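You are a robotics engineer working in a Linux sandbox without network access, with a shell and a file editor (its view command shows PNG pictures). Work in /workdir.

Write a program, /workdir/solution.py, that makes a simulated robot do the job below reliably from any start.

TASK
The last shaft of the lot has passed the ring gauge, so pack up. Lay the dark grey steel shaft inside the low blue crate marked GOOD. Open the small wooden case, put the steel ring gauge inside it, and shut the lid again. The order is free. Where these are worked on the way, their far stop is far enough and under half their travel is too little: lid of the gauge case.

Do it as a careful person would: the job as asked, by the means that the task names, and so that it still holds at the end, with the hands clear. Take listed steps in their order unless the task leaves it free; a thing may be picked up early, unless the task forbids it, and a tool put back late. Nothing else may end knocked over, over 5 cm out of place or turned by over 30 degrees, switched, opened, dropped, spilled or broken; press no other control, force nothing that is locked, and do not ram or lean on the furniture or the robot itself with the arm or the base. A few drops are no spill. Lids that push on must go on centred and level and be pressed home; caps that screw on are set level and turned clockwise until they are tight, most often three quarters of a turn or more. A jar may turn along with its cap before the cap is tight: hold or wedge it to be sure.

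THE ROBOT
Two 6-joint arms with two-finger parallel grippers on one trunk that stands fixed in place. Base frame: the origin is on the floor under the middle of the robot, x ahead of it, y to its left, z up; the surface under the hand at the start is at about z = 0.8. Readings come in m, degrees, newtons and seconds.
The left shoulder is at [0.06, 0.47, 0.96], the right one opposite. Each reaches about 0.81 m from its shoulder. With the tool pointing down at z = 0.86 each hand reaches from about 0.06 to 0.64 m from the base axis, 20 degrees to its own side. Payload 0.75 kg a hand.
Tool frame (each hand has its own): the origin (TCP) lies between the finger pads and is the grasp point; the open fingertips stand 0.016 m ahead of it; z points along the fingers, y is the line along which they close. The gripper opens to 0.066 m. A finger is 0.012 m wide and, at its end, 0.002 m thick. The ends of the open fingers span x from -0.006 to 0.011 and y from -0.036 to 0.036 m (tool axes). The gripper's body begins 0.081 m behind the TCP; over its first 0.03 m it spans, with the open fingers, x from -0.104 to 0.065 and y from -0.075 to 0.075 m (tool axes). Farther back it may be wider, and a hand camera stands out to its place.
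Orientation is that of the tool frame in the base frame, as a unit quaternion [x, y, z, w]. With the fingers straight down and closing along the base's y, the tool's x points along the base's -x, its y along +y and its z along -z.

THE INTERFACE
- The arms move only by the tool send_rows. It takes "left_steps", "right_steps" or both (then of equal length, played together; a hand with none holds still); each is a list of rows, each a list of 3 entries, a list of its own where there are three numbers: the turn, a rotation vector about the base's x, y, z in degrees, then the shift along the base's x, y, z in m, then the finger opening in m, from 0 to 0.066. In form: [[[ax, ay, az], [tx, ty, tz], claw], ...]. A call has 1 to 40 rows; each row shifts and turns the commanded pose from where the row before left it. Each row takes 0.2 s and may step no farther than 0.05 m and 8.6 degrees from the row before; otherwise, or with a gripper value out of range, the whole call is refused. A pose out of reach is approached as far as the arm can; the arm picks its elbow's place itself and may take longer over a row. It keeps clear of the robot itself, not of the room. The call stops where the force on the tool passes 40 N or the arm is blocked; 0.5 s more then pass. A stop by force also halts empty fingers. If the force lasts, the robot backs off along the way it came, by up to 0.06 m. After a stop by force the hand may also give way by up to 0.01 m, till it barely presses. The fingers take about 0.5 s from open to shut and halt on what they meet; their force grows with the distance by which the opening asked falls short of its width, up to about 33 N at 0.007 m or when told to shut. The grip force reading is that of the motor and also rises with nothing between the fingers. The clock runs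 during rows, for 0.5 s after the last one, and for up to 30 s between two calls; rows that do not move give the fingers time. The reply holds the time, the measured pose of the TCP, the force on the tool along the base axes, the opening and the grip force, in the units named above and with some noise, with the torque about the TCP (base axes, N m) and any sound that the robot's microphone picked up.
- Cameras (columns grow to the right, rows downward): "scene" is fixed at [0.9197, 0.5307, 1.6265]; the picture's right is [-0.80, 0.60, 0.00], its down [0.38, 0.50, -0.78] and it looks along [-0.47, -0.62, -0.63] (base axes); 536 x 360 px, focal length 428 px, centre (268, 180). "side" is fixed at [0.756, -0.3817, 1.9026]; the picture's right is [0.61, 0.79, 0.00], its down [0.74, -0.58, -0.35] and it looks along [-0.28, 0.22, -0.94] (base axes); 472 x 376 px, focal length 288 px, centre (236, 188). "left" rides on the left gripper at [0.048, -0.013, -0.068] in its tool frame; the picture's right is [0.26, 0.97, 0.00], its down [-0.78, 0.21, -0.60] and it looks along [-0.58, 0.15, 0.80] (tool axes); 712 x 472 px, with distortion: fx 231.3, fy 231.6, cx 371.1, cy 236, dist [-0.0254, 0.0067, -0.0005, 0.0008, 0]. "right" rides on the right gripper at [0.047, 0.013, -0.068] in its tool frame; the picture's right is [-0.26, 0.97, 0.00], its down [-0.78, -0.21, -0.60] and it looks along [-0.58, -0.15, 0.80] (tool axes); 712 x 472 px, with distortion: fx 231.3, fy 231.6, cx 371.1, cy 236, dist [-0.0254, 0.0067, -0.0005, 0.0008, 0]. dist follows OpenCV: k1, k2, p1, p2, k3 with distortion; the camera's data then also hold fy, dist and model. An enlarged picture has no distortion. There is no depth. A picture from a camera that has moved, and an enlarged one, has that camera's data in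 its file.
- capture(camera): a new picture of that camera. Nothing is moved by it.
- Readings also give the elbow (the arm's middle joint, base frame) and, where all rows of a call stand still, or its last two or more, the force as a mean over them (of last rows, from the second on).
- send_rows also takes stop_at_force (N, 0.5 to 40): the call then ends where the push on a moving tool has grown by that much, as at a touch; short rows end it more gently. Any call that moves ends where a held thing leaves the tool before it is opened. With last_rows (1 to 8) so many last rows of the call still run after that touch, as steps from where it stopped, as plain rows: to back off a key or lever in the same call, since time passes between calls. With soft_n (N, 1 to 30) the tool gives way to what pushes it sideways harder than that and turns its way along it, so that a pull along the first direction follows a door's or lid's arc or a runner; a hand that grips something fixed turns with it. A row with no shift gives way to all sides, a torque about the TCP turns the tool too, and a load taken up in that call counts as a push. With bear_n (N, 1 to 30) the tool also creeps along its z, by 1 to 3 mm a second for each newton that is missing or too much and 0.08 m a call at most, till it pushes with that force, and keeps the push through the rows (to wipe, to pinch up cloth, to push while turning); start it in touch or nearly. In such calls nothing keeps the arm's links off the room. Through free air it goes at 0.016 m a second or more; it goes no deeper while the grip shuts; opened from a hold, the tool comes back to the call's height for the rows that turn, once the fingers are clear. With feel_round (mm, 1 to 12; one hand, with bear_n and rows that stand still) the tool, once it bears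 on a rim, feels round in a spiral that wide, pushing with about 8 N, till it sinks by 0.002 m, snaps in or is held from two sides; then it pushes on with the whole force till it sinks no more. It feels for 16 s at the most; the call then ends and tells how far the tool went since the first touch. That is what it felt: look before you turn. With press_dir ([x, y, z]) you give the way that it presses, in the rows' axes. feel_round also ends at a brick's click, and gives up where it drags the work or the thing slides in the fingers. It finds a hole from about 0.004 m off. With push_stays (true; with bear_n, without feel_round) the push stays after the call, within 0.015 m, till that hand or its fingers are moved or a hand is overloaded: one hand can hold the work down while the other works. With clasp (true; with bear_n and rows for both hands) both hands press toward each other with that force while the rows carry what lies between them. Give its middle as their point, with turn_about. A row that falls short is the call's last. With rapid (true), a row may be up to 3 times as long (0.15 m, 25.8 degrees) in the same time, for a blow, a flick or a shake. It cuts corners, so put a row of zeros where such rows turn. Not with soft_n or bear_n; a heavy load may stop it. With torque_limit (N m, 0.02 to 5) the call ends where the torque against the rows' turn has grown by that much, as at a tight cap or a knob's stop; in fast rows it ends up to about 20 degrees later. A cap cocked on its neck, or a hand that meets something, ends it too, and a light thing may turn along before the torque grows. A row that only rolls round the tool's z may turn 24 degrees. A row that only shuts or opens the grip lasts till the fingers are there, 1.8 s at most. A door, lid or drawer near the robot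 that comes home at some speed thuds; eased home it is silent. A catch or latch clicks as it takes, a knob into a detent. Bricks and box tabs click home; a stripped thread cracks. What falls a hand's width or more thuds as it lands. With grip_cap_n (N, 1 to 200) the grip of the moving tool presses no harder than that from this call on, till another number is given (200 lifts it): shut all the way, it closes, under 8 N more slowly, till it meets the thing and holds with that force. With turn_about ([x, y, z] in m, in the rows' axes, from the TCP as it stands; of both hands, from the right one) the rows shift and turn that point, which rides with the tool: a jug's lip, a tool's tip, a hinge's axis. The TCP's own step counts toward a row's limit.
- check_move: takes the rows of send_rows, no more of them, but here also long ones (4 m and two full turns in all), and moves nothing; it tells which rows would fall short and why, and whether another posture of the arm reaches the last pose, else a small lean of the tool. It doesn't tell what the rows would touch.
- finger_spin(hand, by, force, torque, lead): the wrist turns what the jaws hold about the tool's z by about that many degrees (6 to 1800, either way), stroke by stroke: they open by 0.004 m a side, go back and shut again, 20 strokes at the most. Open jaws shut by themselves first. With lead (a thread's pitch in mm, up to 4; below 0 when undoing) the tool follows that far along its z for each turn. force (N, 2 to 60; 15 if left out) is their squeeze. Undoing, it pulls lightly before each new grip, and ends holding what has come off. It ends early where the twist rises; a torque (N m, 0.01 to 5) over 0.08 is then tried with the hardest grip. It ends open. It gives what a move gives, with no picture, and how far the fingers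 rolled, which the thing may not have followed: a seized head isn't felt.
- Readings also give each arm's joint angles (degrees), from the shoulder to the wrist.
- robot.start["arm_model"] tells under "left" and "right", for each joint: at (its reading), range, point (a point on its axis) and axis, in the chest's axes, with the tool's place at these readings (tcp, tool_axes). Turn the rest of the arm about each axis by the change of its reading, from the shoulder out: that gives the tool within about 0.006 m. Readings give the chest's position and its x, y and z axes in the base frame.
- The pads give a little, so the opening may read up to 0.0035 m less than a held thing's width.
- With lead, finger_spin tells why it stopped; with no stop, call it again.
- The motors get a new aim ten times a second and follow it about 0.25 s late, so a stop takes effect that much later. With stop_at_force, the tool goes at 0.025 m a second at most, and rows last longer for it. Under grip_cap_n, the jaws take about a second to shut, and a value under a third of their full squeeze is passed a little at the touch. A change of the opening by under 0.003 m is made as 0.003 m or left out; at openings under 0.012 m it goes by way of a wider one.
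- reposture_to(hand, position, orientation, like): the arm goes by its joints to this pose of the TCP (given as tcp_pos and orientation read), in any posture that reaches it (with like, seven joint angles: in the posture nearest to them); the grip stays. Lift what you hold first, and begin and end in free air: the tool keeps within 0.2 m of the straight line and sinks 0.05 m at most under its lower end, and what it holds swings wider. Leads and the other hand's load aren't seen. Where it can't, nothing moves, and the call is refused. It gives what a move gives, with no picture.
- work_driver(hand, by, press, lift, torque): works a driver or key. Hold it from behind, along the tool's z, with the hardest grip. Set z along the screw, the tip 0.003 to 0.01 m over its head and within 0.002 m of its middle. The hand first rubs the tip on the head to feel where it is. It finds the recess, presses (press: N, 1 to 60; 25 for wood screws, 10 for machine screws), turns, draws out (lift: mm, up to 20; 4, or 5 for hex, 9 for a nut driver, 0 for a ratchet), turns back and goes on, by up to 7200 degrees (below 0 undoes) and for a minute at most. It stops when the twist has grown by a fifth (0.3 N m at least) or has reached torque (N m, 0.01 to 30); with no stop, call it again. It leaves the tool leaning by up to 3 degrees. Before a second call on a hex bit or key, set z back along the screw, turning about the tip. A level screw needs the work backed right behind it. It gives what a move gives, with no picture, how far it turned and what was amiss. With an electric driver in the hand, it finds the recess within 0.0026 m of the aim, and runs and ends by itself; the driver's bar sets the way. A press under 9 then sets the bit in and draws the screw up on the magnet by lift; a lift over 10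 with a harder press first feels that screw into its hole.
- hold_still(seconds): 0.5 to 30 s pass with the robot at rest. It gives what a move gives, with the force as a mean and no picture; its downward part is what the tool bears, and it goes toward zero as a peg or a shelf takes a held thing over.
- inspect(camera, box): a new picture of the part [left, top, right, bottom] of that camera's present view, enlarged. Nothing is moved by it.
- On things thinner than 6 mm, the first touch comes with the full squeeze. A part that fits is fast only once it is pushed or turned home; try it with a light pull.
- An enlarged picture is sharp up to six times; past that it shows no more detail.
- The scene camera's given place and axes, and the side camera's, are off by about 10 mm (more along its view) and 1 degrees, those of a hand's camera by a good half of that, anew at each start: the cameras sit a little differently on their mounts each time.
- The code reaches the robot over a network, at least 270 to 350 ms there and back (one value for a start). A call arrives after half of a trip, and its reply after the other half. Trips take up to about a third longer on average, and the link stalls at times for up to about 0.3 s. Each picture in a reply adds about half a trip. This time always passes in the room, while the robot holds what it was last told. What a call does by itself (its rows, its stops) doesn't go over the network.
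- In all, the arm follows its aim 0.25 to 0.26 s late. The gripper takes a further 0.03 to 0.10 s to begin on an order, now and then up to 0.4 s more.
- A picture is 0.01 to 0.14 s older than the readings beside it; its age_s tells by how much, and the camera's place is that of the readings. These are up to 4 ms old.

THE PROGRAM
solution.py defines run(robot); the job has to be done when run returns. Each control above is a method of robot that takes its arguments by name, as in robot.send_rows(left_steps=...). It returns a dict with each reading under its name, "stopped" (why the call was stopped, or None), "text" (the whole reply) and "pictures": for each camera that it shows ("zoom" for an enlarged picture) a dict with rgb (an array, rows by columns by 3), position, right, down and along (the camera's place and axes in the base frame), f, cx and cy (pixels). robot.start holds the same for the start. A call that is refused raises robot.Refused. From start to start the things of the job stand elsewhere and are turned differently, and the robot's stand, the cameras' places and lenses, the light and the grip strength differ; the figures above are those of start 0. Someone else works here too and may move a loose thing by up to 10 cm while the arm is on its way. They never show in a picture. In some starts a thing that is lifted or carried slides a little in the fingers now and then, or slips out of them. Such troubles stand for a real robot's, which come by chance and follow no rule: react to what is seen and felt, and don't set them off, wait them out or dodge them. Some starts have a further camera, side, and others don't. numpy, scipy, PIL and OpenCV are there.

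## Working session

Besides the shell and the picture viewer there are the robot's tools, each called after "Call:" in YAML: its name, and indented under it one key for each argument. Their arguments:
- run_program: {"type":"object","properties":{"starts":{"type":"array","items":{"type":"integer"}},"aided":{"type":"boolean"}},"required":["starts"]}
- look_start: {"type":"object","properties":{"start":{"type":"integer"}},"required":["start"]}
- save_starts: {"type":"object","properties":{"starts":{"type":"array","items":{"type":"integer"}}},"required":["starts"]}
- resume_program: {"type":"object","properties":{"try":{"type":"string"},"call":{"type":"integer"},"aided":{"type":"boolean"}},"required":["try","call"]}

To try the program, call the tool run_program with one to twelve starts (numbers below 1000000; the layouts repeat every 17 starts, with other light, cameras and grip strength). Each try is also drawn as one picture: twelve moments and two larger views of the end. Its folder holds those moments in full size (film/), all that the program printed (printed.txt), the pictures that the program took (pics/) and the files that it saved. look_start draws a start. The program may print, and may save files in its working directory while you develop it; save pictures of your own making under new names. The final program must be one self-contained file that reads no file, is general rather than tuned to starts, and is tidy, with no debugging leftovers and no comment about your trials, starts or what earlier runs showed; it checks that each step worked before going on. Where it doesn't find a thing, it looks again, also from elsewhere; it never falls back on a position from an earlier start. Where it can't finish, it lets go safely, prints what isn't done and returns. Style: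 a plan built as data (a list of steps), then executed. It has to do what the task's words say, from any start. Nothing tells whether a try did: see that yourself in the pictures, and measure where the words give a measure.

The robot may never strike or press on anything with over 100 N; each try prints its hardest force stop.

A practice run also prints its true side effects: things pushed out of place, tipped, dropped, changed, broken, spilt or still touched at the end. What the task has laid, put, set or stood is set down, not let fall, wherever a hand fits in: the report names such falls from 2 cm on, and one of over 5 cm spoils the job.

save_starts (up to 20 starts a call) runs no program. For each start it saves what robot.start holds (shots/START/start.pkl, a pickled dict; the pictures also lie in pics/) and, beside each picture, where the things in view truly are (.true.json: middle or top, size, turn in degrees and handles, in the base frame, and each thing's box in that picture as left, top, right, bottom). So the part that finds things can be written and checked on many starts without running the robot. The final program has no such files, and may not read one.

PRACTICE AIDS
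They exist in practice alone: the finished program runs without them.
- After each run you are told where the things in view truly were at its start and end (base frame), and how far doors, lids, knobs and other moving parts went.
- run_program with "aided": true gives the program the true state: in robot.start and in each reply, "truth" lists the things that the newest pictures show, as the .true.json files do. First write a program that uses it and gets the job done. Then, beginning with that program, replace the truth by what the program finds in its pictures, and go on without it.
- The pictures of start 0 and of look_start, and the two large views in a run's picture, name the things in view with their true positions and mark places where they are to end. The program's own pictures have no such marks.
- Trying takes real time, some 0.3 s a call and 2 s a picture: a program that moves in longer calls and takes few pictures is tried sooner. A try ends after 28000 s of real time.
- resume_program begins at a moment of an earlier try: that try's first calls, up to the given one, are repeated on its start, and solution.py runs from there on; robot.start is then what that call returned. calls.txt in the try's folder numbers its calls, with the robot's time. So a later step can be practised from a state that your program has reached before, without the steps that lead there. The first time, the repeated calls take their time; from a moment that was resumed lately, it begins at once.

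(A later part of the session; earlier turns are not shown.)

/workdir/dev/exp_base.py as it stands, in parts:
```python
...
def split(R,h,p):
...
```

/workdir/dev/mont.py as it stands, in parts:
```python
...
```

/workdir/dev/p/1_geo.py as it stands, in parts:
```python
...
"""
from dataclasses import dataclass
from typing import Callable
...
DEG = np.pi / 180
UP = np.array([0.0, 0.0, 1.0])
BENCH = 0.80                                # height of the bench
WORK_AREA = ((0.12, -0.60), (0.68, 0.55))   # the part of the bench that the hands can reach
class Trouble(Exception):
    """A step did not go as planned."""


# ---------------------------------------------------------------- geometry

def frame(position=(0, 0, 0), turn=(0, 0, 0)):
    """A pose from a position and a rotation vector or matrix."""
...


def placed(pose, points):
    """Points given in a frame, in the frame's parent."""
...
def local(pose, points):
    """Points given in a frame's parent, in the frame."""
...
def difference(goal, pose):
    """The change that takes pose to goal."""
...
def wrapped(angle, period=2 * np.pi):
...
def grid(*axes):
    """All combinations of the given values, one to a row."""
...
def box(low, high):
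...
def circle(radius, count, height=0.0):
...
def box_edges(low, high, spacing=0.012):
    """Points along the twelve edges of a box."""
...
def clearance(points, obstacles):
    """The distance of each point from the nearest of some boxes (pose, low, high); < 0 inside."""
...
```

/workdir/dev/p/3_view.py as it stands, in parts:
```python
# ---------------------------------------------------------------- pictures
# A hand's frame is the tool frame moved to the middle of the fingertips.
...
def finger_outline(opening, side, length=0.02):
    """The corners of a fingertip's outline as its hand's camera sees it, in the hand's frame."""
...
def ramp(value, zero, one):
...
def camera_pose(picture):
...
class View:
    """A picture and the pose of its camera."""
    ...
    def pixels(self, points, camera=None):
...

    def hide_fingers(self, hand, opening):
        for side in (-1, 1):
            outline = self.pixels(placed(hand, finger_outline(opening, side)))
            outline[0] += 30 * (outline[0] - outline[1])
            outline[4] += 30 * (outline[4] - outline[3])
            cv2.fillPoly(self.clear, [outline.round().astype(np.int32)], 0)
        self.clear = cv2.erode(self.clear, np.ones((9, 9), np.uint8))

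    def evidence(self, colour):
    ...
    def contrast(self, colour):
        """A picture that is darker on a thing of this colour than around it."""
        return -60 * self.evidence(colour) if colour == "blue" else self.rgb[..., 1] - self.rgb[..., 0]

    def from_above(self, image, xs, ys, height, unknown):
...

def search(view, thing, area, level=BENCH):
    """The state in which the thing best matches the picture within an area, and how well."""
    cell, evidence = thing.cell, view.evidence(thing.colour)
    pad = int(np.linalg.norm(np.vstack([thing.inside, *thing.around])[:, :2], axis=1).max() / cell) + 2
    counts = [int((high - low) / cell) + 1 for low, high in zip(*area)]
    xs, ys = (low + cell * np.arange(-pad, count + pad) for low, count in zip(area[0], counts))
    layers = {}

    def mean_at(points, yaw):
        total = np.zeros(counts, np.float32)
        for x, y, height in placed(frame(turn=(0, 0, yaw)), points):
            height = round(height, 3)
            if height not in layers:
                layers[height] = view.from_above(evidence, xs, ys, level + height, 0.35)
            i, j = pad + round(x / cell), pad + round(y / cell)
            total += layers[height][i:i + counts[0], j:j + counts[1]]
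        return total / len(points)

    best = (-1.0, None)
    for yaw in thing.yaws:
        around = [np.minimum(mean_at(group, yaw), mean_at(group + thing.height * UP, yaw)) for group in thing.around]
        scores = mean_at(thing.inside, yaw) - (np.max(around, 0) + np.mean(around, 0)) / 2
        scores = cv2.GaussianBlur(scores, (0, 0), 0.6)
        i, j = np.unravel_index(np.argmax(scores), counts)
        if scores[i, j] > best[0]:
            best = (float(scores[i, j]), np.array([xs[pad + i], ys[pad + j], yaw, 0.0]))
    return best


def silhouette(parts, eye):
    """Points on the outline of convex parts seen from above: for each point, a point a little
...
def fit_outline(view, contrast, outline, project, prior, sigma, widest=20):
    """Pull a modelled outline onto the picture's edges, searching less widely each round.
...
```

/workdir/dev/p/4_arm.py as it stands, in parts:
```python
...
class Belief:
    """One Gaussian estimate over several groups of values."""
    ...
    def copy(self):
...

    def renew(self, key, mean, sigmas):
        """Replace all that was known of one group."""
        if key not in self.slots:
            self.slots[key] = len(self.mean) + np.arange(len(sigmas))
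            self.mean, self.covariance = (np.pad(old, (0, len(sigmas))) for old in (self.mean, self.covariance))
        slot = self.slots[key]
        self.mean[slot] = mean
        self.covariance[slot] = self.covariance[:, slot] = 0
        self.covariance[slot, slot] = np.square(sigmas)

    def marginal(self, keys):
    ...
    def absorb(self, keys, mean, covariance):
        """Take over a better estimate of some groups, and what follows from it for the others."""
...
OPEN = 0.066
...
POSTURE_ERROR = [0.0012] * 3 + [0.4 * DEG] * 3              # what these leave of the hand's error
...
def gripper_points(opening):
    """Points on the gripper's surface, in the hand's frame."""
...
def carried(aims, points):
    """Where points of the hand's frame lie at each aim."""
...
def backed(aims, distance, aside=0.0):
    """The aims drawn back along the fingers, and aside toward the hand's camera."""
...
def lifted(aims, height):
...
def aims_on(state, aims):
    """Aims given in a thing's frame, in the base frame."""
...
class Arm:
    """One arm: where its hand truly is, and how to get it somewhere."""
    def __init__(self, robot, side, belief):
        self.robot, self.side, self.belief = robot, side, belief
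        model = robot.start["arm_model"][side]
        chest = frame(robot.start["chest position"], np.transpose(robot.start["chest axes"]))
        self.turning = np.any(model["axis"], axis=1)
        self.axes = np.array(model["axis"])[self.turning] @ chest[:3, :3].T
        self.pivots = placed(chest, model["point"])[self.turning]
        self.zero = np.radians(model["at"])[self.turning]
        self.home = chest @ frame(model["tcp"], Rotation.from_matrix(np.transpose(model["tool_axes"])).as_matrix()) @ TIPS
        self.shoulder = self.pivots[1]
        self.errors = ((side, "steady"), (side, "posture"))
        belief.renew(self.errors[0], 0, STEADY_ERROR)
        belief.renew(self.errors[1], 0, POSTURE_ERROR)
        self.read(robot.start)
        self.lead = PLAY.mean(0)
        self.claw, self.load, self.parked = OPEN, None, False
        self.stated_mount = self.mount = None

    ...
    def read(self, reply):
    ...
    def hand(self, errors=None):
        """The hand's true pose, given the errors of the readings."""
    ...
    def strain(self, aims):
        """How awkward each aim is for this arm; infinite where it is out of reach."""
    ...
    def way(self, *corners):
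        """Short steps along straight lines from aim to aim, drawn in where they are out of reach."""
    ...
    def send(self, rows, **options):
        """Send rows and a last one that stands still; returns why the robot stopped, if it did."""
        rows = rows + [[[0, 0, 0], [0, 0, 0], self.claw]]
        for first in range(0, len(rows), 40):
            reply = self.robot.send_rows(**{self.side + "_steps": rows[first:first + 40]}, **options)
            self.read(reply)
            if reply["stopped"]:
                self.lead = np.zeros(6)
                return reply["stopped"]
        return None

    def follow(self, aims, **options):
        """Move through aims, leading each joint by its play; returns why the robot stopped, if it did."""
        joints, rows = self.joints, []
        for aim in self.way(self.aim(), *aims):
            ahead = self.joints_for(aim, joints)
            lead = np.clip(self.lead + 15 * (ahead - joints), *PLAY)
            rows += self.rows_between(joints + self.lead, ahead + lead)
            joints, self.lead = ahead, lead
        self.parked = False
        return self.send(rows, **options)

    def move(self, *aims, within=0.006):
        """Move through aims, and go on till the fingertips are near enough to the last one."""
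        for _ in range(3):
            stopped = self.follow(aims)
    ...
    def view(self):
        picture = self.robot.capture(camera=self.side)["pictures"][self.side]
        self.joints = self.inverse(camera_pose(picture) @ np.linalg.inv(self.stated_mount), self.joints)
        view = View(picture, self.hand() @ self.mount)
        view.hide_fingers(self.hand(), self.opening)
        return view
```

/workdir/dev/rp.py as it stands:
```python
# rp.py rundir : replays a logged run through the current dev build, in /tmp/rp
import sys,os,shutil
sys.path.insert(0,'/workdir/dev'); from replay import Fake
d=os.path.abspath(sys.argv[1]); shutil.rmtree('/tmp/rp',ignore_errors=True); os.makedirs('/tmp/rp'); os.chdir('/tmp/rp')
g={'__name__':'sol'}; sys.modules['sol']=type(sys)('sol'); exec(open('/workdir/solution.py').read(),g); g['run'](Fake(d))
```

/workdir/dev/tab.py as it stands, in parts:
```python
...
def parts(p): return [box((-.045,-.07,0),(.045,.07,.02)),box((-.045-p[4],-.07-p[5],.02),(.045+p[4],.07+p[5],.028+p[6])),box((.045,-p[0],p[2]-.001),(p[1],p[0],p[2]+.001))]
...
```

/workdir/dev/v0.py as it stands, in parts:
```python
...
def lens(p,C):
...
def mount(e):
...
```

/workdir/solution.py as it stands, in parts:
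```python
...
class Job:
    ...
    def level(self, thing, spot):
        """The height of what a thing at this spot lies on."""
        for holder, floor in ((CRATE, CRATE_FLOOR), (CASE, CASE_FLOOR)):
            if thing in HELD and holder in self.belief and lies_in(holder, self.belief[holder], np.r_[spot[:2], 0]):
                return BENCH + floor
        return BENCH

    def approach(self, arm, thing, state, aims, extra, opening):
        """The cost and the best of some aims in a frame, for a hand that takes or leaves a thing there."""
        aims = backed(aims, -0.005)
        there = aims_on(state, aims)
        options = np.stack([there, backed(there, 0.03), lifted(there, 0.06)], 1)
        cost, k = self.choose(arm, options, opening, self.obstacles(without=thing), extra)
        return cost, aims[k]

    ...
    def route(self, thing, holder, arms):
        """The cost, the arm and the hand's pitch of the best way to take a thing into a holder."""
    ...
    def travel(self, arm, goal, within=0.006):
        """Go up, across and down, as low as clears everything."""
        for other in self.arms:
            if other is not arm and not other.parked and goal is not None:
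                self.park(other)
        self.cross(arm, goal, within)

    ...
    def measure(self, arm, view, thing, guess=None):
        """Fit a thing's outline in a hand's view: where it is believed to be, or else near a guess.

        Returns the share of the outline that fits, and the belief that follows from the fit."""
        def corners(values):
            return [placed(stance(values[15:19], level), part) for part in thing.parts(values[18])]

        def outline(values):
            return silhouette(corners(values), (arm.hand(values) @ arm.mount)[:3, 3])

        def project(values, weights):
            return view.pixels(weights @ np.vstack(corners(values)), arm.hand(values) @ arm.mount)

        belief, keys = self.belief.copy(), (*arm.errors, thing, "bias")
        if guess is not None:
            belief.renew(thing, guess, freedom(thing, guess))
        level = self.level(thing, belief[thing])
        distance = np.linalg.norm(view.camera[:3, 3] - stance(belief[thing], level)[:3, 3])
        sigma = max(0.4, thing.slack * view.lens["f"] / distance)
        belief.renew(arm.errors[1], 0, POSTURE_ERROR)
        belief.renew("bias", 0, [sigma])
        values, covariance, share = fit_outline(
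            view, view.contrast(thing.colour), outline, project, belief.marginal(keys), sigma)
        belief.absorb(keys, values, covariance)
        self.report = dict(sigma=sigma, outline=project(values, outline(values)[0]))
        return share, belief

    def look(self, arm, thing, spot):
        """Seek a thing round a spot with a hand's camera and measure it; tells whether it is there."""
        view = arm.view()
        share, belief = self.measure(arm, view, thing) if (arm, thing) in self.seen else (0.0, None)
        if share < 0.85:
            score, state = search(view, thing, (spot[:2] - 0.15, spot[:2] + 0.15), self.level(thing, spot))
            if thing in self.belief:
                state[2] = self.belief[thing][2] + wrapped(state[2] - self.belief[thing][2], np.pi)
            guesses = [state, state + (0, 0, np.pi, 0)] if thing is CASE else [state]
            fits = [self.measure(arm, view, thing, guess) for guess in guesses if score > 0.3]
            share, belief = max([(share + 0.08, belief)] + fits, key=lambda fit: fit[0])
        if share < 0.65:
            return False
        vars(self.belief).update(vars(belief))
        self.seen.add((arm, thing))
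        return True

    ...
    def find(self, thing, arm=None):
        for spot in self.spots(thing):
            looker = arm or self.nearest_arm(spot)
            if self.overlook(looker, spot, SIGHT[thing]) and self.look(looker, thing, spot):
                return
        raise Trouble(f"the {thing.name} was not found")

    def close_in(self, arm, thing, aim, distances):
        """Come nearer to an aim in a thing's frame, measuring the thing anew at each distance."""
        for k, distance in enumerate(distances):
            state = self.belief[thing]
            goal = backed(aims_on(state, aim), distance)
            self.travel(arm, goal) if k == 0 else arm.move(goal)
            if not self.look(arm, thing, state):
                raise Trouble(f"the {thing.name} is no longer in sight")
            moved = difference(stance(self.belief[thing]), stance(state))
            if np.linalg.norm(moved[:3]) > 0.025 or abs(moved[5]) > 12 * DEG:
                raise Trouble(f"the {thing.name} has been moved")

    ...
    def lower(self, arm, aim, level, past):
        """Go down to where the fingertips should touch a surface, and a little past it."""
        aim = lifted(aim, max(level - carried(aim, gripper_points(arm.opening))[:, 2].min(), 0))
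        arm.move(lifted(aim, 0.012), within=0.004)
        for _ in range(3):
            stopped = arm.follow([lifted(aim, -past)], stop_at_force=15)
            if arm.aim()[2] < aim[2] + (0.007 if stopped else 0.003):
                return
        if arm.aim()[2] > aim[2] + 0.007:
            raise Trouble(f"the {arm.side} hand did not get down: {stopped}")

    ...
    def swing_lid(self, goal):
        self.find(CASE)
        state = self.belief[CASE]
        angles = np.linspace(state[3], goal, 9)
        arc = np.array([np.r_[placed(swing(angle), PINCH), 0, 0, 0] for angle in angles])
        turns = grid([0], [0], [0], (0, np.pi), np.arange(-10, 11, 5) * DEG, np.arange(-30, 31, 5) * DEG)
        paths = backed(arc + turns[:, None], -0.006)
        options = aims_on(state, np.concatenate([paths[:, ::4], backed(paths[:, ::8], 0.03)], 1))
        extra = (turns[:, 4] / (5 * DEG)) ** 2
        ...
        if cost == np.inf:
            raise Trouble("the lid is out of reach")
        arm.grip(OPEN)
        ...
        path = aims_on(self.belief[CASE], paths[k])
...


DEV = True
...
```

```bash
cd /workdir; grep -v "^  search" runs/013_start0/out.txt | cut -c1-150 | sed 's/  */ /g'
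```

```text
 t5 l -> [0.3300 0.4229 1.0000 | 0 0 0] err [-0.6 -0.5 -0.1] [-0.1 -0.1 0.2] F [ 2 -1 7] op 66.0 
left 1.0
 t10 r -> [0.3300 -0.4231 1.0000 | 0 0 0] err [-0.4 -0.1 -0.1] [ 0.2 0. -0.2] F [0 1 7] op 66.0 
right 1.0
 t18 r -> [0.5280 -0.3255 0.9979 | 17 0 6] err [-2.4 -1.4 -8.4] [-0. 0. -0.9] F [-11 -4 -2] op 66.0 
MEASURE #5_1 r crate free 0.95 at [ 727.4 -266.1] yaw 0.8 off [-2.6 3.9] 0.8 dz -1.7
 t23 r -> [0.3347 -0.2253 0.9700 | 42 0 0] err [3.5 0.6 6.1] [-0.8 -0.2 0.6] F [1 2 6] op 66.0 
MEASURE #6_1 r shaft free 1.00 at [ 357.4 -209.4] yaw 70.3 off [-5.6 2.6] 0.3 dz 0.1
route 4.111488669821159 right 29.999999999999996
grasp right 1.4591435203363752 [ 0. 0. 30.]
 grip r (0.044,) op 44.0 gf 0.1 F [-3 -2 -6] [0.3378 -0.2240 0.9757 | 41 -0 1] 
 t30 r -> [0.3498 -0.2306 0.8440 | 70 0 30] err [ 0.2 -1.5 1. ] [-0.2 0.1 0.3] F [2 0 5] op 44.0 
MEASURE #7_1 r shaft stay 1.00 at [ 357.5 -209.3] yaw 70.2 off [-5.5 2.7] 0.2 dz 0.3
 t32 r -> [0.3549 -0.2164 0.8180 | 70 0 30] err [1.1 1.1 0.4] [0.4 0.2 0.2] F [-10 -7 5] op 44.0 
MEASURE #8_1 r shaft stay 1.00 at [ 357.6 -209.4] yaw 70.2 off [-5.4 2.6] 0.2 dz -0.1
 t34 r -> [0.3585 -0.2070 0.8148 | 70 0 30] err [ 1.5 0.4 -0.2] [-0.1 0.1 -0.2] F [-9 -8 5] op 44.0 
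 t36 r -> [0.3585 -0.2070 0.8028 | 70 0 30] err [-1.8 -0.8 -0.6] [-0.1 -0. 0.2] F [2 0 6] op 44.0 G 
 grip r (0,) op 9.0 gf 33.0 F [ 1 -1 0] [0.3574 -0.2086 0.8025 | 70 -0 30] 
 t39 r -> [0.3574 -0.2086 0.8325 | 70 -0 30] err [0.6 0.5 1. ] [-0. 0.3 -0.2] F [ -1 0 -11] op 9.0 
berth right 2.6625125452749465 [-37.8 1.4 14.7] [ 50. -10. 30.]
 t43 r -> [0.5300 -0.2672 0.9097 | 51 -10 30] err [-1.9 1.7 -4.2] [ 0.2 0.3 -0.1] F [-14 -3 -2] op 9.0 
MEASURE #9_1 r crate stay 0.80 at [ 730.4 -266.2] yaw 0.5 off [0.4 3.8] 0.5 dz -1.4
MEASURE #9_2 r crate free 0.79 at [ 729.3 -265.3] yaw 1.8 off [-0.7 4.7] 1.8 dz -1.2
 t48 r -> [0.6926 -0.2651 0.8447 | 51 -10 30] err [ 1. -1.6 -3.7] [ 0.1 0.2 -0.9] F [5 2 4] op 9.0 
 t49 r -> [0.6926 -0.2651 0.8298 | 51 -10 30] err [-2.1 0.2 -5.4] [ 0.3 0.2 -0.1] F [9 2 3] op 9.0 
 t51 r -> [0.6926 -0.2651 0.8298 | 51 -10 30] err [-1.2 0.2 -2.8] [-0.1 0.1 -0.2] F [-9 -3 -7] op 9.0 
 t53 r -> [0.6926 -0.2651 0.8158 | 51 -10 30] err [ 0.5 -1. 6. ] [-0.4 -0.2 0.6] F [-1 2 3] op 9.0 G 
 t54 r -> [0.6926 -0.2651 0.8158 | 51 -10 30] err [-0.3 0.1 -1.4] [-0.2 -0. 0. ] F [25 6 0] op 9.0 G stopped in row 2 (right hand): the force on
 grip r (0.024,) op 24.0 gf 0.1 F [-6 -2 -7] [0.6935 -0.2661 0.8174 | 50 -10 30] 
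 t58 r -> [0.6839 -0.2709 0.9118 | 51 -10 30] err [ 3.5 -1.1 8.1] [-0.4 -0.5 0.9] F [-2 1 -9] op 24.0 
 grip r (0.066,) op 65.8 gf 0.1 F [12 2 1] [0.6881 -0.2715 0.9218 | 50 -11 31] 
MEASURE #10_1 r shaft stay 1.00 at [ 689. -267.1] yaw 50.7 off [-6. 3.9] 0.7 dz 0.9
 t66 r -> [0.3300 -0.4231 1.0000 | 0 0 0] err [ 1.7 0.6 13. ] [ 0. -0.4 1. ] F [13 4 3] op 65.8 
 t70 l -> [0.2722 0.2024 0.9600 | -52 0 0] err [ 0.7 -0.5 -0.2] [0. 0.3 0.1] F [ 2 -2 7] op 66.0 
MEASURE #11_1 l case free 0.99 at [296.1 153.6] yaw 67.9 lid 0.0 off [10.1 -0.4] -2.1 truelid -0.0 dz -1.5
MEASURE #11_2 l case free 0.89 at [286.3 153.3] yaw 249.1 lid -0.0 off [ 0.3 -0.7] 179.1 truelid -0.0 dz -0.1
lid plan left 0.9053731108893281 [ 0. 0. -15.]
 grip l (0.066,) op 66.0 gf 0.0 F [-3 3 -4] [0.2780 0.1964 0.9578 | -52 1 2] 
 t79 l -> [0.3214 0.2160 0.8655 | 68 0 -15] err [ 0.7 -0. 0.1] [ 0.2 -0. 0.2] F [ 2 -3 7] op 66.0 
MEASURE #12_1 l case stay 0.94 at [292.5 153.8] yaw 69.7 lid -0.0 off [ 6.5 -0.2] -0.3 truelid -0.0 dz 1.7
 t81 l -> [0.3132 0.2097 0.8365 | 70 0 -15] err [ 1.2 -0.7 0.7] [-0.1 0.2 -0.2] F [ 4 -2 6] op 66.0 
MEASURE #13_1 l case stay 0.89 at [291.6 154.7] yaw 69.9 lid -0.0 off [5.6 0.7] -0.1 truelid -0.0 dz 0.6
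 t84 l -> [0.3104 0.2058 0.8172 | 70 0 -15] err [-0.5 1.2 -0.4] [ 0.2 -0.2 0.3] F [ 3 -1 7] op 66.0 
 grip l (0, 5) op 27.8 gf 6.8 F [-2 1 0] [0.3101 0.2068 0.8169 | 70 -0 -15] 
 t89 l -> [0.3093 0.2028 0.8396 | 70 0 -15] err [-1.9 1.1 0.1] [0.1 0.5 0.3] F [ 0 1 -11] op 27.8 
 t91 l -> [0.3065 0.1951 0.8608 | 70 0 -15] err [ 0.5 0.4 -0.2] [ 0.2 0.2 -0.1] F [ 0 2 -12] op 27.8 
 t93 l -> [0.3021 0.1833 0.8796 | 70 0 -15] err [ 0.7 -1.2 -0.3] [ 0.1 -0.1 -0. ] F [ 0 1 -11] op 27.9 
 t95 l -> [0.2965 0.1678 0.8951 | 70 0 -15] err [ 1.3 1.4 -0.8] [-0.2 0.2 -0.2] F [ -1 2 -10] op 27.9 
 t97 l -> [0.2897 0.1494 0.9066 | 70 0 -15] err [-0.5 1. 0. ] [-0. -0.1 -0. ] F [-10 11 -4] op 27.8 
 t99 l -> [0.2823 0.1291 0.9134 | 70 0 -15] err [ 0.5 0.6 -1. ] [ 0.1 -0. -0.2] F [-10 15 -2] op 27.8 
 t101 l -> [0.2745 0.1079 0.9152 | 70 0 -15] err [ 0.3 -0.2 -0.6] [ 0.1 0.3 -0.1] F [-8 14 -2] op 27.7 
 t103 l -> [0.2668 0.0869 0.9119 | 70 0 -15] err [ 0.4 0.5 -0.4] [0.2 0.1 0.1] F [-9 14 0] op 27.8 
 grip l (0.055,) op 54.8 gf 0.1 F [ 1 -1 -2] [0.2683 0.0861 0.9116 | 70 -0 -15] 
 t106 l -> [0.2717 0.0958 0.9502 | 70 -0 -15] err [-1.9 0.6 -0.7] [-0.2 0.2 0.1] F [ -2 0 -11] op 54.8 
 grip l (0.066,) op 65.8 gf 0.0 F [ 3 -5 0] [0.2700 0.0964 0.9499 | 70 -0 -15] 
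MEASURE #22_1 l case stay 0.90 at [290.3 151.9] yaw 70.6 lid 101.6 off [3.3 1.9] 0.6 truelid 101.4 dz -1.7
 t114 l -> [0.3300 0.4229 1.0000 | 0 0 0] err [ 0.5 -0.2 4.4] [-0.1 0. -0.1] F [13 -3 4] op 65.8 
 t120 r -> [0.4115 -0.0406 0.9230 | 51 0 12] err [ 0.9 0.4 -6.5] [ 0.4 -0. -1. ] F [3 3 6] op 65.8 
MEASURE #23_1 r ring gauge free 1.00 at [432.3 -15.5] yaw -0.0 off [-4.7 5.5] dz 1.8
route 1.5540063954479502 left 20.0
 t129 r -> [0.3300 -0.4231 1.0000 | 0 0 0] err [1. 1.1 5.2] [-0.2 -0.1 1. ] F [13 4 1] op 65.8 
 t136 l -> [0.4040 0.0215 0.9230 | -53 0 12] err [ 0.7 -0.2 -4.7] [-0.1 -0.2 -0.6] F [ 4 -4 7] op 65.8 
MEASURE #24_1 l ring gauge free 0.92 at [444.7 -23. ] yaw -0.0 off [ 7.7 -2. ] dz 2.0
grasp left 1.3011738860706739 [310. 0. 20.]
 grip l (0.056,) op 55.8 gf 0.0 F [ 3 -4 2] [0.4037 0.0221 0.9196 | -52 -0 11] 
 t141 l -> [0.4348 -0.0112 0.8473 | 310 0 20] err [ 1.4 1.3 -2.8] [0.6 0.2 0.2] F [ 4 -4 6] op 55.8 
MEASURE #25_1 l ring gauge stay 1.00 at [443.4 -21.5] yaw -0.0 off [ 6.4 -0.5] dz -0.9
 t143 l -> [0.4401 -0.0176 0.8191 | 310 0 20] err [-3.4 0.4 -0.4] [-0.1 -0. -0.7] F [-15 21 2] op 55.8 
MEASURE #26_1 l ring gauge stay 1.00 at [443.9 -20.8] yaw -0.0 off [6.9 0.2] dz -0.7
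 t144 l -> [0.4450 -0.0221 0.8139 | 310 0 20] err [ 0.8 2.2 -0.8] [-0.2 0.2 -0.1] F [-17 23 2] op 55.8 
 t146 l -> [0.4450 -0.0221 0.8019 | 310 0 20] err [-1.4 -1.6 0.7] [ 0.3 -0.1 0.1] F [-1 2 3] op 55.8 G 
 grip l (0,) op 30.8 gf 32.5 F [ 5 -6 0] [0.4434 -0.0238 0.8023 | -50 -0 20] 
 t149 l -> [0.4434 -0.0238 0.8323 | -50 -0 20] err [-1.2 0.9 -8.1] [ 0.1 -0. -0.9] F [ 1 -3 -8] op 30.8 
berth left 0.6930146851807621 [0.3 0. 6.3] [180. 0. 20.]
 t155 l -> [0.2908 0.1533 0.8513 | 250 0 20] err [ 4.2 -0.1 14.7] [-0.1 -0. 1.4] F [ 2 -2 7] op 30.8 
 t156 l -> [0.2908 0.1533 0.8513 | -110 0 20] err [-1.5 -1.2 -0. ] [ 0.4 -0.3 0.3] F [ 3 -2 6] op 30.8 
MEASURE #27_1 l case stay 0.78 at [291.3 153.3] yaw 70.1 lid 101.9 off [4.3 3.3] 0.1 truelid 101.4 dz -1.5
MEASURE #27_2 l case free 0.82 at [291.7 151.9] yaw 70.1 lid -0.0 off [4.7 1.9] 0.1 truelid 101.4 dz 6.1
MEASURE #27_3 l case free 0.74 at [291.7 151.9] yaw 250.1 lid -0.0 off [4.7 1.9] -179.9 truelid 101.4 dz 6.1
 t159 l -> [0.2914 0.1535 0.8363 | 250 0 20] err [ 1.5 0.8 -0.8] [-0.2 0.3 -0.2] F [ 3 -4 6] op 30.8 
 t160 l -> [0.2914 0.1535 0.8199 | 250 0 20] err [-1.2 -1.4 -0.9] [ 0. -0.1 0.1] F [ 4 -2 6] op 30.8 
 t162 l -> [0.2914 0.1535 0.8059 | 250 0 20] err [0.6 0. 0.8] [-0.2 -0.1 -0. ] F [ 2 -2 9] op 30.8 G 
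 grip l (0.044,) op 43.8 gf 0.0 F [-5 4 -1] [0.2920 0.1547 0.8062 | -110 -0 20] 
 t166 l -> [0.2938 0.1600 0.9051 | 250 0 20] err [-0.3 0.3 -1.8] [0.6 0.1 0.1] F [ -1 0 -10] op 43.8 
 grip l (0.066,) op 65.8 gf 0.1 F [ 0 2 -1] [0.2939 0.1601 0.9044 | -109 0 20] 
MEASURE #28_1 l ring gauge stay 0.00 at [292.6 156.3] yaw 0.0 off [3.6 1.3] dz 1.2
MEASURE #28_2 l ring gauge free 0.00 at [292.6 154.8] yaw 0.0 off [ 3.6 -0.2] dz 1.2
 t172 l -> [0.2678 0.1856 0.9600 | -54 0 0] err [-0.8 -0.5 0.9] [-0.3 0.2 -0.1] F [-8 11 -4] op 65.8 
MEASURE #29_1 l case stay 0.93 at [291.2 154.4] yaw 70.1 lid 102.5 off [4.2 4.4] 0.1 truelid 101.5 dz -0.6
lid plan left 0.6127933487855478 [ 0. 0. -15.]
 grip l (0.066,) op 65.8 gf 0.0 F [ 2 -5 1] [0.2662 0.1864 0.9606 | -54 -0 0] 
 t180 l -> [0.2713 0.0994 0.9604 | 70 0 -15] err [ 1.4 0.2 -1.4] [ 0. -0.1 0.5] F [ 8 -10 0] op 65.8 
MEASURE #30_1 l case stay 0.95 at [290.8 154.7] yaw 70.1 lid 102.3 off [3.8 4.7] 0.1 truelid 101.5 dz 0.6
 t182 l -> [0.2683 0.0924 0.9315 | 70 0 -15] err [0.7 0.3 1.8] [ 0.1 0. -0.1] F [ 2 -3 7] op 65.8 
MEASURE #31_1 l case stay 0.98 at [290.9 154.8] yaw 70.1 lid 102.2 off [3.9 4.8] 0.1 truelid 101.5 dz -0.1
 t184 l -> [0.2666 0.0876 0.9121 | 70 0 -15] err [ 0.9 1.3 -0.2] [-0. 0.2 -0.3] F [ 3 -3 7] op 65.8 
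 t186 l -> [0.2666 0.0876 0.9121 | 70 0 -15] err [-0.3 -0.3 -1.4] [-0.1 0.1 0. ] F [-8 14 -2] op 65.8 
 grip l (0, 5) op 27.8 gf 6.7 F [ 4 -4 0] [0.2666 0.0870 0.9108 | 70 -0 -15] 
 t191 l -> [0.2740 0.1082 0.9152 | 70 0 -15] err [-0.9 0.4 -0.7] [-0.2 -0.2 0.3] F [ 10 -16 -3] op 27.8 
 t193 l -> [0.2816 0.1290 0.9134 | 70 0 -15] err [ 0.7 -0.3 0.1] [ 0. 0. -0.1] F [ 11 -15 -1] op 27.7 
 t195 l -> [0.2887 0.1489 0.9069 | 70 0 -15] err [ 0.2 -0.1 0.1] [-0.1 0. -0.1] F [ 12 -14 -2] op 27.8 
 t196 l -> [0.2953 0.1669 0.8959 | 70 0 -15] err [-0.1 0.4 2.2] [-0.1 0.1 -0.1] F [ 11 -13 -2] op 27.8 
 t198 l -> [0.3008 0.1823 0.8810 | 70 0 -15] err [1.6 1.3 0.5] [0.2 0.3 0.2] F [ 1 -1 8] op 27.8 
 t200 l -> [0.3052 0.1943 0.8629 | 70 0 -15] err [ 0.8 0.6 -0. ] [ 0.2 -0.1 0.1] F [ 3 -2 7] op 27.9 
 t202 l -> [0.3081 0.2022 0.8425 | 70 0 -15] err [ 0.1 0.4 -0. ] [ 0.1 -0.1 -0.2] F [ 3 -3 7] op 27.8 
 t204 l -> [0.3094 0.2058 0.8207 | 70 0 -15] err [-0.2 -0.2 -1.3] [-0.1 -0.1 -0.1] F [ 3 -2 7] op 27.9 
 grip l (0.055,) op 54.8 gf 0.1 F [ 1 0 -4] [0.3082 0.2055 0.8194 | 70 0 -15] 
 t207 l -> [0.3120 0.2154 0.8580 | 70 0 -15] err [-0.3 -1.3 0.2] [0.1 0.2 0. ] F [ -2 0 -10] op 54.8 
 grip l (0.066,) op 65.8 gf 0.0 F [ 7 -4 0] [0.3128 0.2137 0.8585 | 70 0 -15] 
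MEASURE #40_1 l case stay 0.91 at [291.2 158.9] yaw 69.9 lid 2.0 off [2.2 4.9] -0.1 truelid -0.0 dz 3.7
 t216 l -> [0.2674 0.1910 0.9600 | -53 0 0] err [-0.7 0.6 0.4] [-0. 0.4 0. ] F [ 12 -13 2] op 65.8 
MEASURE #41_1 l case stay 1.00 at [292.4 158. ] yaw 70.2 lid 2.0 off [3.4 4. ] 0.2 truelid -0.0 dz -2.4
```

View /workdir/runs/013_start0/film.png

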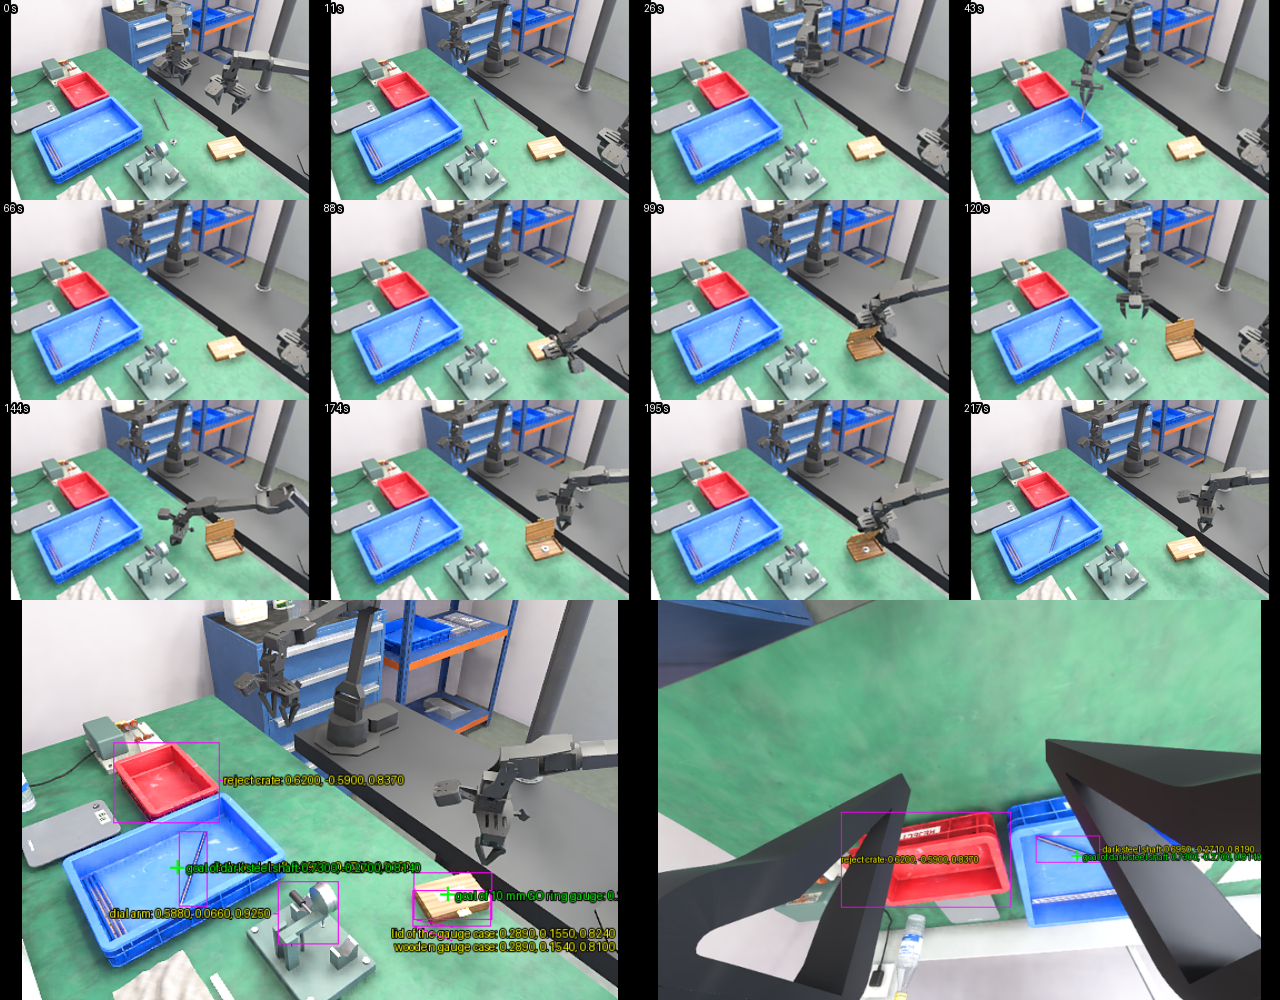

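```bash
cd /workdir; o=runs/013_start0/ov; python3 dev/mont.py dev/a.png 3 0.42 $o/09_1* $o/10_1* $o/11_1* $o/13_1* $o/22_1* $o/27_1* $o/28_1* $o/29_1* $o/31_1*
```

```text
(no output)
```

View /workdir/dev/a.png

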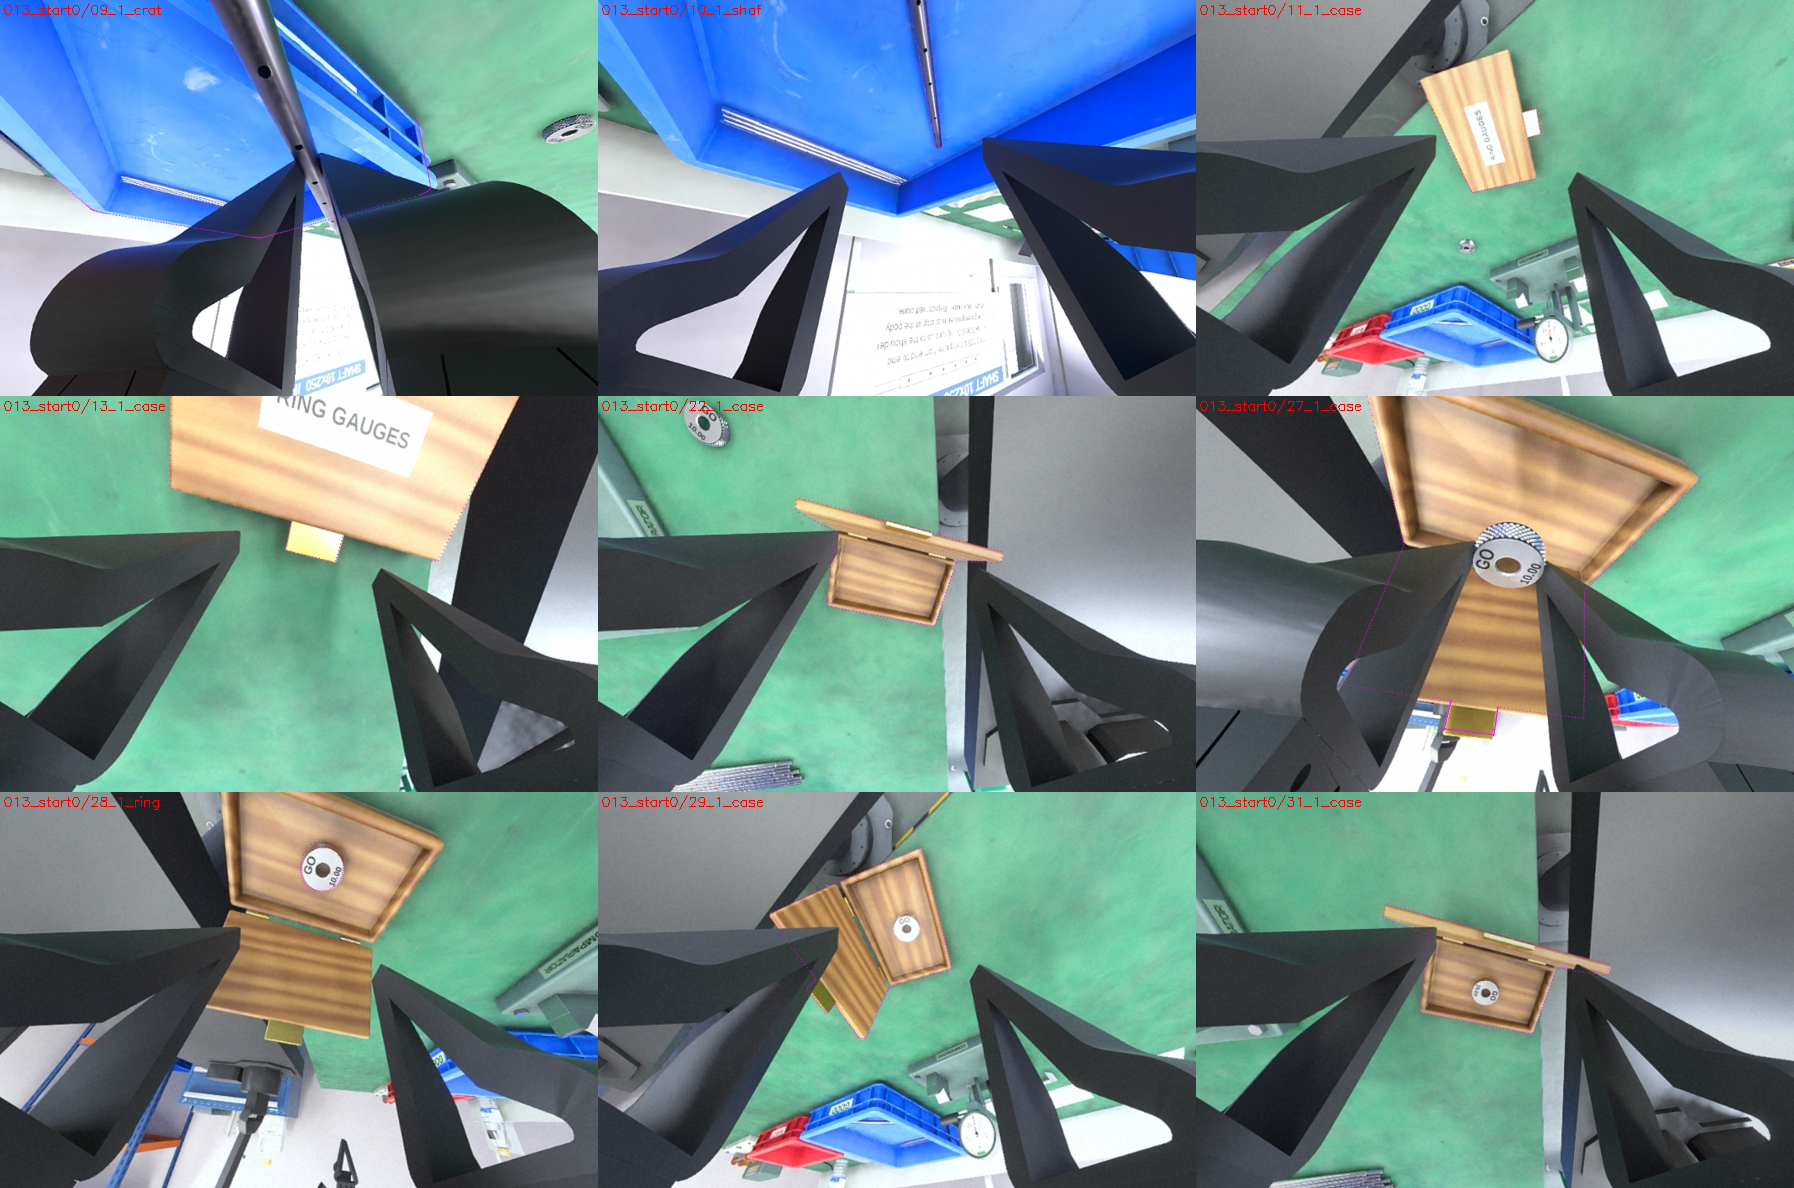

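```bash
cd /workdir; cp -r dev/p dev/p_013; cat > dev/p/2_things.py <<'E'
# ---------------------------------------------------------------- the things on the bench
# A thing's state is (x, y, yaw, lid angle); its frame stands on the bench under its middle.

SHAFT_LENGTH, SHAFT_RADIUS = 0.25, 0.005
RING_RADIUS, RING_HEIGHT = 0.016, 0.010
CRATE_OUTER, CRATE_INNER = (0.205, 0.150), (0.185, 0.130)   # half sizes
CRATE_FLOOR, CRATE_RIM = 0.014, 0.075
CASE_INNER, CASE_FLOOR = (0.037, 0.062), 0.006
CASE_BODY = ((-0.045, -0.07, 0.0), (0.045, 0.07, 0.02))     # x points from the hinge to the tab
CASE_LID = ((-0.045, -0.07, 0.02), (0.045, 0.07, 0.028))
CASE_TAB = ((0.045, -0.014, 0.022), (0.060, 0.014, 0.0245))
HINGE = np.array([-0.045, 0.0, 0.02])
LID_SHUT, LID_OPEN = 0.0, 104 * DEG
STAND_PLATE = ((-0.08, -0.11, 0.0), (0.08, 0.11, 0.022))
STAND_BLOCKS = ((-0.06, -0.09, 0.0), (0.065, 0.09, 0.11))
STAND_DIAL = ((-0.05, -0.035, 0.0), (0.065, 0.035, 0.175))


@dataclass(frozen=True, eq=False)
class Thing:
    name: str
    colour: str         # the kind of colour that marks it
    height: float
    marks: Callable     # lid angle -> points that show its colour, and groups of points beside it
    parts: Callable     # lid angle -> the corners of its convex parts
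    solids: Callable    # lid angle -> boxes (pose, low, high) to keep clear of
    slack: float        # how far its true outline may be from its parts
    yaws: np.ndarray    # the turns at which it is sought
    cell: float         # the spacing at which it is sought
    sight: tuple        # how far back and aside the hand stands to see all of it
    area: tuple = WORK_AREA


def stance(state, level=BENCH):
    return frame((state[0], state[1], level), (0, 0, state[2]))


def swing(angle):
    """How the lid's frame lies in the case's when it is open by this angle."""
    return frame(HINGE, (0, -angle, 0)) @ frame(-HINGE)


def sides(half_x, half_y, height):
    """Four rows of points along the sides of a rectangle."""
    xs, ys = np.linspace(-0.85, 0.85, 6) * half_x, np.linspace(-0.85, 0.85, 6) * half_y
    return ([grid([side * half_x], ys, [height]) for side in (-1, 1)]
            + [grid(xs, [side * half_y], [height]) for side in (-1, 1)])


def fixed_boxes(*boxes):
    return lambda _: [(np.eye(4), low, high) for low, high in boxes]


def walls(outer, inner, height):
    (x, y), (inner_x, inner_y) = outer, inner
    return [((-x, -y, 0), (-inner_x, y, height)), ((inner_x, -y, 0), (x, y, height)),
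            ((-x, -y, 0), (x, -inner_y, height)), ((-x, inner_y, 0), (x, y, height))]


def shaft_marks(_):
    along = np.linspace(-0.12, 0.12, 17)
    return grid(along, [0], [SHAFT_RADIUS]), [grid(along, [side * 0.013], [0]) for side in (-1, 1)]


def shaft_parts(_):
    ends = [circle(0.0048, 12, side * SHAFT_LENGTH / 2) for side in (-1, 1)]
    return [np.vstack(ends)[:, [2, 0, 1]] + SHAFT_RADIUS * UP]


def ring_marks(_):
    inside = np.vstack([circle(0.009, 8, RING_HEIGHT), circle(0.013, 12, RING_HEIGHT / 2)])
    return inside, [np.roll(circle(0.024, 24), 3 * k, 0)[:12] for k in range(8)]


def ring_parts(_):
    return [np.vstack([circle(RING_RADIUS, 32, height) for height in (0.0005, 0.0095)])]


def crate_marks(_):
    return np.vstack(sides(0.195, 0.14, CRATE_RIM) + sides(0.195, 0.14, 0.005)), sides(0.225, 0.17, 0)


def crate_parts(_, radius=0.018):
    (x, y), corner = np.array(CRATE_OUTER) - radius, circle(radius, 12)
    centres = grid((-x, x), (-y, y), (0.002, CRATE_RIM))
    return [(centres[:, None] + corner).reshape(-1, 3)]


def case_marks(angle):
    inside = np.vstack(sides(0.04, 0.065, 0.002) + [placed(swing(angle), row) for row in sides(0.04, 0.065, 0.028)])
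    around = sides(0.056, 0.081, 0)
    return inside, around if angle < 20 * DEG else around[1:2]


def case_parts(angle):
    return [box(*CASE_BODY), placed(swing(angle), box(*CASE_LID)), placed(swing(angle), box(*CASE_TAB))]


def case_solids(angle):
    body = [(np.eye(4), *wall) for wall in walls(CASE_BODY[1][:2], CASE_INNER, CASE_BODY[1][2])]
    return body + [(swing(angle), *CASE_LID), (swing(angle), *CASE_TAB)]


def stand_marks(_):
    return np.vstack(sides(0.072, 0.102, 0.02)), [np.vstack(sides(0.095, 0.125, 0))]


SHAFT = Thing("shaft", "steel", 2 * SHAFT_RADIUS, shaft_marks, shaft_parts,
              fixed_boxes(((-0.125, -0.005, 0), (0.125, 0.005, 0.01))),
              slack=0.0008, yaws=np.arange(0, 180, 1.5) * DEG, cell=0.002, sight=(0.17, 0.05))
RING = Thing("ring gauge", "steel", RING_HEIGHT, ring_marks, ring_parts,
             fixed_boxes(((-0.015, -0.015, 0), (0.015, 0.015, 0.01))),
             slack=0.0005, yaws=np.zeros(1), cell=0.0015, sight=(0.14, 0.02))
CRATE = Thing("crate", "blue", CRATE_RIM, crate_marks, crate_parts,
              fixed_boxes(*walls(CRATE_OUTER, CRATE_INNER, CRATE_RIM)),
              slack=0.002, yaws=np.arange(-45, 46, 3) * DEG, cell=0.005, sight=(0.22, 0.2),
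              area=((0.5, -0.7), (1.0, 0.3)))
CASE = Thing("case", "wood", CASE_LID[1][2], case_marks, case_parts, case_solids,
             slack=0.0004, yaws=np.arange(0, 360, 4) * DEG, cell=0.003, sight=(0.17, 0.04))
STAND = Thing("dial stand", "grey", STAND_PLATE[1][2], stand_marks, lambda _: [box(*STAND_PLATE)],
              fixed_boxes(STAND_PLATE, STAND_BLOCKS, STAND_DIAL),
              slack=0.003, yaws=np.arange(-10, 11, 5) * DEG, cell=0.004, sight=(0.2, 0.15),
              area=((0.5, -0.3), (0.8, 0.4)))
THINGS = (SHAFT, RING, CASE, CRATE, STAND)
INSIDES = {CRATE: (CRATE_INNER, CRATE_FLOOR), CASE: (CASE_INNER, CASE_FLOOR)}


E
python3 - <<'E'
p='/workdir/dev/p/3_view.py'; s=open(p).read()
s=s.replace('''    def hide_fingers(self, hand, opening):
        for side in (-1, 1):
            outline = self.pixels(placed(hand, finger_outline(opening, side)))
            outline[0] += 30 * (outline[0] - outline[1])
            outline[4] += 30 * (outline[4] - outline[3])
            cv2.fillPoly(self.clear, [outline.round().astype(np.int32)], 0)
        self.clear = cv2.erode(self.clear, np.ones((9, 9), np.uint8))
''','''    def hide(self, outline):
        """Take no notice of a convex patch of the picture."""
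        hull = cv2.convexHull(outline.round().astype(np.int32))
        cv2.fillPoly(self.clear, [hull], 0)
        cv2.polylines(self.clear, [hull], True, 0, 9)

    def hide_fingers(self, hand, opening):
        for side in (-1, 1):
            outline = self.pixels(placed(hand, finger_outline(opening, side)))
            outline[0] += 30 * (outline[0] - outline[1])
            outline[4] += 30 * (outline[4] - outline[3])
            self.hide(outline)
''')
s=s.replace('''        return -60 * self.evidence(colour) if colour == "blue" else self.rgb[..., 1] - self.rgb[..., 0]
''','''        if colour == "blue":
            return -60 * self.evidence(colour)
        return self.rgb[..., 1] - self.rgb[..., 0] if colour == "wood" else np.ptp(self.rgb, axis=2)
''')
s=s.replace('''def search(view, thing, area, level=BENCH):
    """The state in which the thing best matches the picture within an area, and how well."""
    cell, evidence = thing.cell, view.evidence(thing.colour)
    pad = int(np.linalg.norm(np.vstack([thing.inside, *thing.around])[:, :2], axis=1).max() / cell) + 2
''','''def search(view, thing, area, level=BENCH, lid=LID_SHUT):
    """How well the thing matches the picture at best within an area, and in which state."""
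    cell, evidence, (inside, beside) = thing.cell, view.evidence(thing.colour), thing.marks(lid)
    pad = int(np.linalg.norm(np.vstack([inside, *beside])[:, :2], axis=1).max() / cell) + 2
''')
s=s.replace("for group in thing.around]","for group in beside]").replace("mean_at(thing.inside, yaw)","mean_at(inside, yaw)").replace("yaw, 0.0]))","yaw, lid]))")
open(p,'w').write(s)

p='/workdir/dev/p/4_arm.py'; s=open(p).read()
s=s.replace('''        self.claw, self.load, self.parked = OPEN, None, False
''','''        self.claw, self.parked = OPEN, False
        self.load = self.load_points = self.pitch = None    # what it holds, where, and how it took it
''')
s=s.replace('''            self.read(reply)
            if reply["stopped"]:
                self.lead = np.zeros(6)
                return reply["stopped"]
        return None
''','''            self.read(reply)
            if reply["stopped"]:
                self.lead = np.zeros(6)
                return reply["stopped"]
        return None
''')
s=s.replace('''        view.hide_fingers(self.hand(), self.opening)
''','''        view.hide_fingers(self.hand(), self.opening)
        if self.load:
            points = self.load_points[local(self.mount, self.load_points)[:, 2] > 0.01]
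            view.hide(view.pixels(points, self.mount))
''')
open(p,'w').write(s)
E
cat > dev/p/5_job.py <<'E'
# ---------------------------------------------------------------- what is known of the bench

BENCH_SOLID = (np.eye(4), (-1, -2, 0), (2, 2, BENCH - 0.006))


class Scene:
    """Where the things are, as far as the cameras have shown."""

    def __init__(self):
        self.belief, self.seen = Belief(), set()

    def __contains__(self, thing):
        return thing in self.belief

    def __getitem__(self, thing):
        """A thing's state; None stands for the bench."""
        return np.zeros(4) if thing is None else self.belief[thing]

    def expect(self, thing, state, belief=None):
        """Note roughly where a thing is."""
        sigmas = (0.03, 0.03, 1e-3 if thing is RING else 0.2, 0.15 if state[3] > 3 * DEG else 1e-3)
        (belief or self.belief).renew(thing, state, sigmas)

    def holder_at(self, spot):
        for holder, (half_size, _) in INSIDES.items():
            if holder in self and (np.abs(local(stance(self[holder]), np.r_[spot[:2], 0])[:2]) < half_size).all():
                return holder
        return None

    def level(self, thing, spot):
        """The height of what a thing at this spot lies on."""
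        holder = self.holder_at(spot) if thing in (SHAFT, RING) else None
        return BENCH + (INSIDES[holder][1] if holder else 0)

    def obstacles(self, without=None, lid=None):
        boxes = [BENCH_SOLID]
        for thing in THINGS:
            if thing in self and thing is not without:
                solids = thing.solids(self[thing][3] if lid is None else lid)
                boxes += [(stance(self[thing]) @ pose, low, high) for pose, low, high in solids]
        return boxes

    def measure(self, arm, view, thing, guess=None):
        """Fit a thing's outline in a hand's view: where it is believed to be, or else near a guess.

        Returns the share of the outline that fits, and the belief that follows from the fit."""
        def corners(values):
            return [placed(stance(values[15:19], level), part) for part in thing.parts(values[18])]

        def outline(values):
            return silhouette(corners(values), (arm.hand(values) @ arm.mount)[:3, 3])

        def project(values, weights):
            return view.pixels(weights @ np.vstack(corners(values)), arm.hand(values) @ arm.mount)

        belief, keys = self.belief.copy(), (*arm.errors, thing, "bias")
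        if guess is not None:
            self.expect(thing, guess, belief)
        level = self.level(thing, belief[thing])
        distance = np.linalg.norm(view.camera[:3, 3] - stance(belief[thing], level)[:3, 3])
        sigma = max(0.4, thing.slack * view.lens["f"] / distance)
        belief.renew(arm.errors[1], 0, POSTURE_ERROR)
        belief.renew("bias", 0, [sigma])
        values, covariance, share = fit_outline(
            view, view.contrast(thing.colour), outline, project, belief.marginal(keys), sigma)
        belief.absorb(keys, values, covariance)
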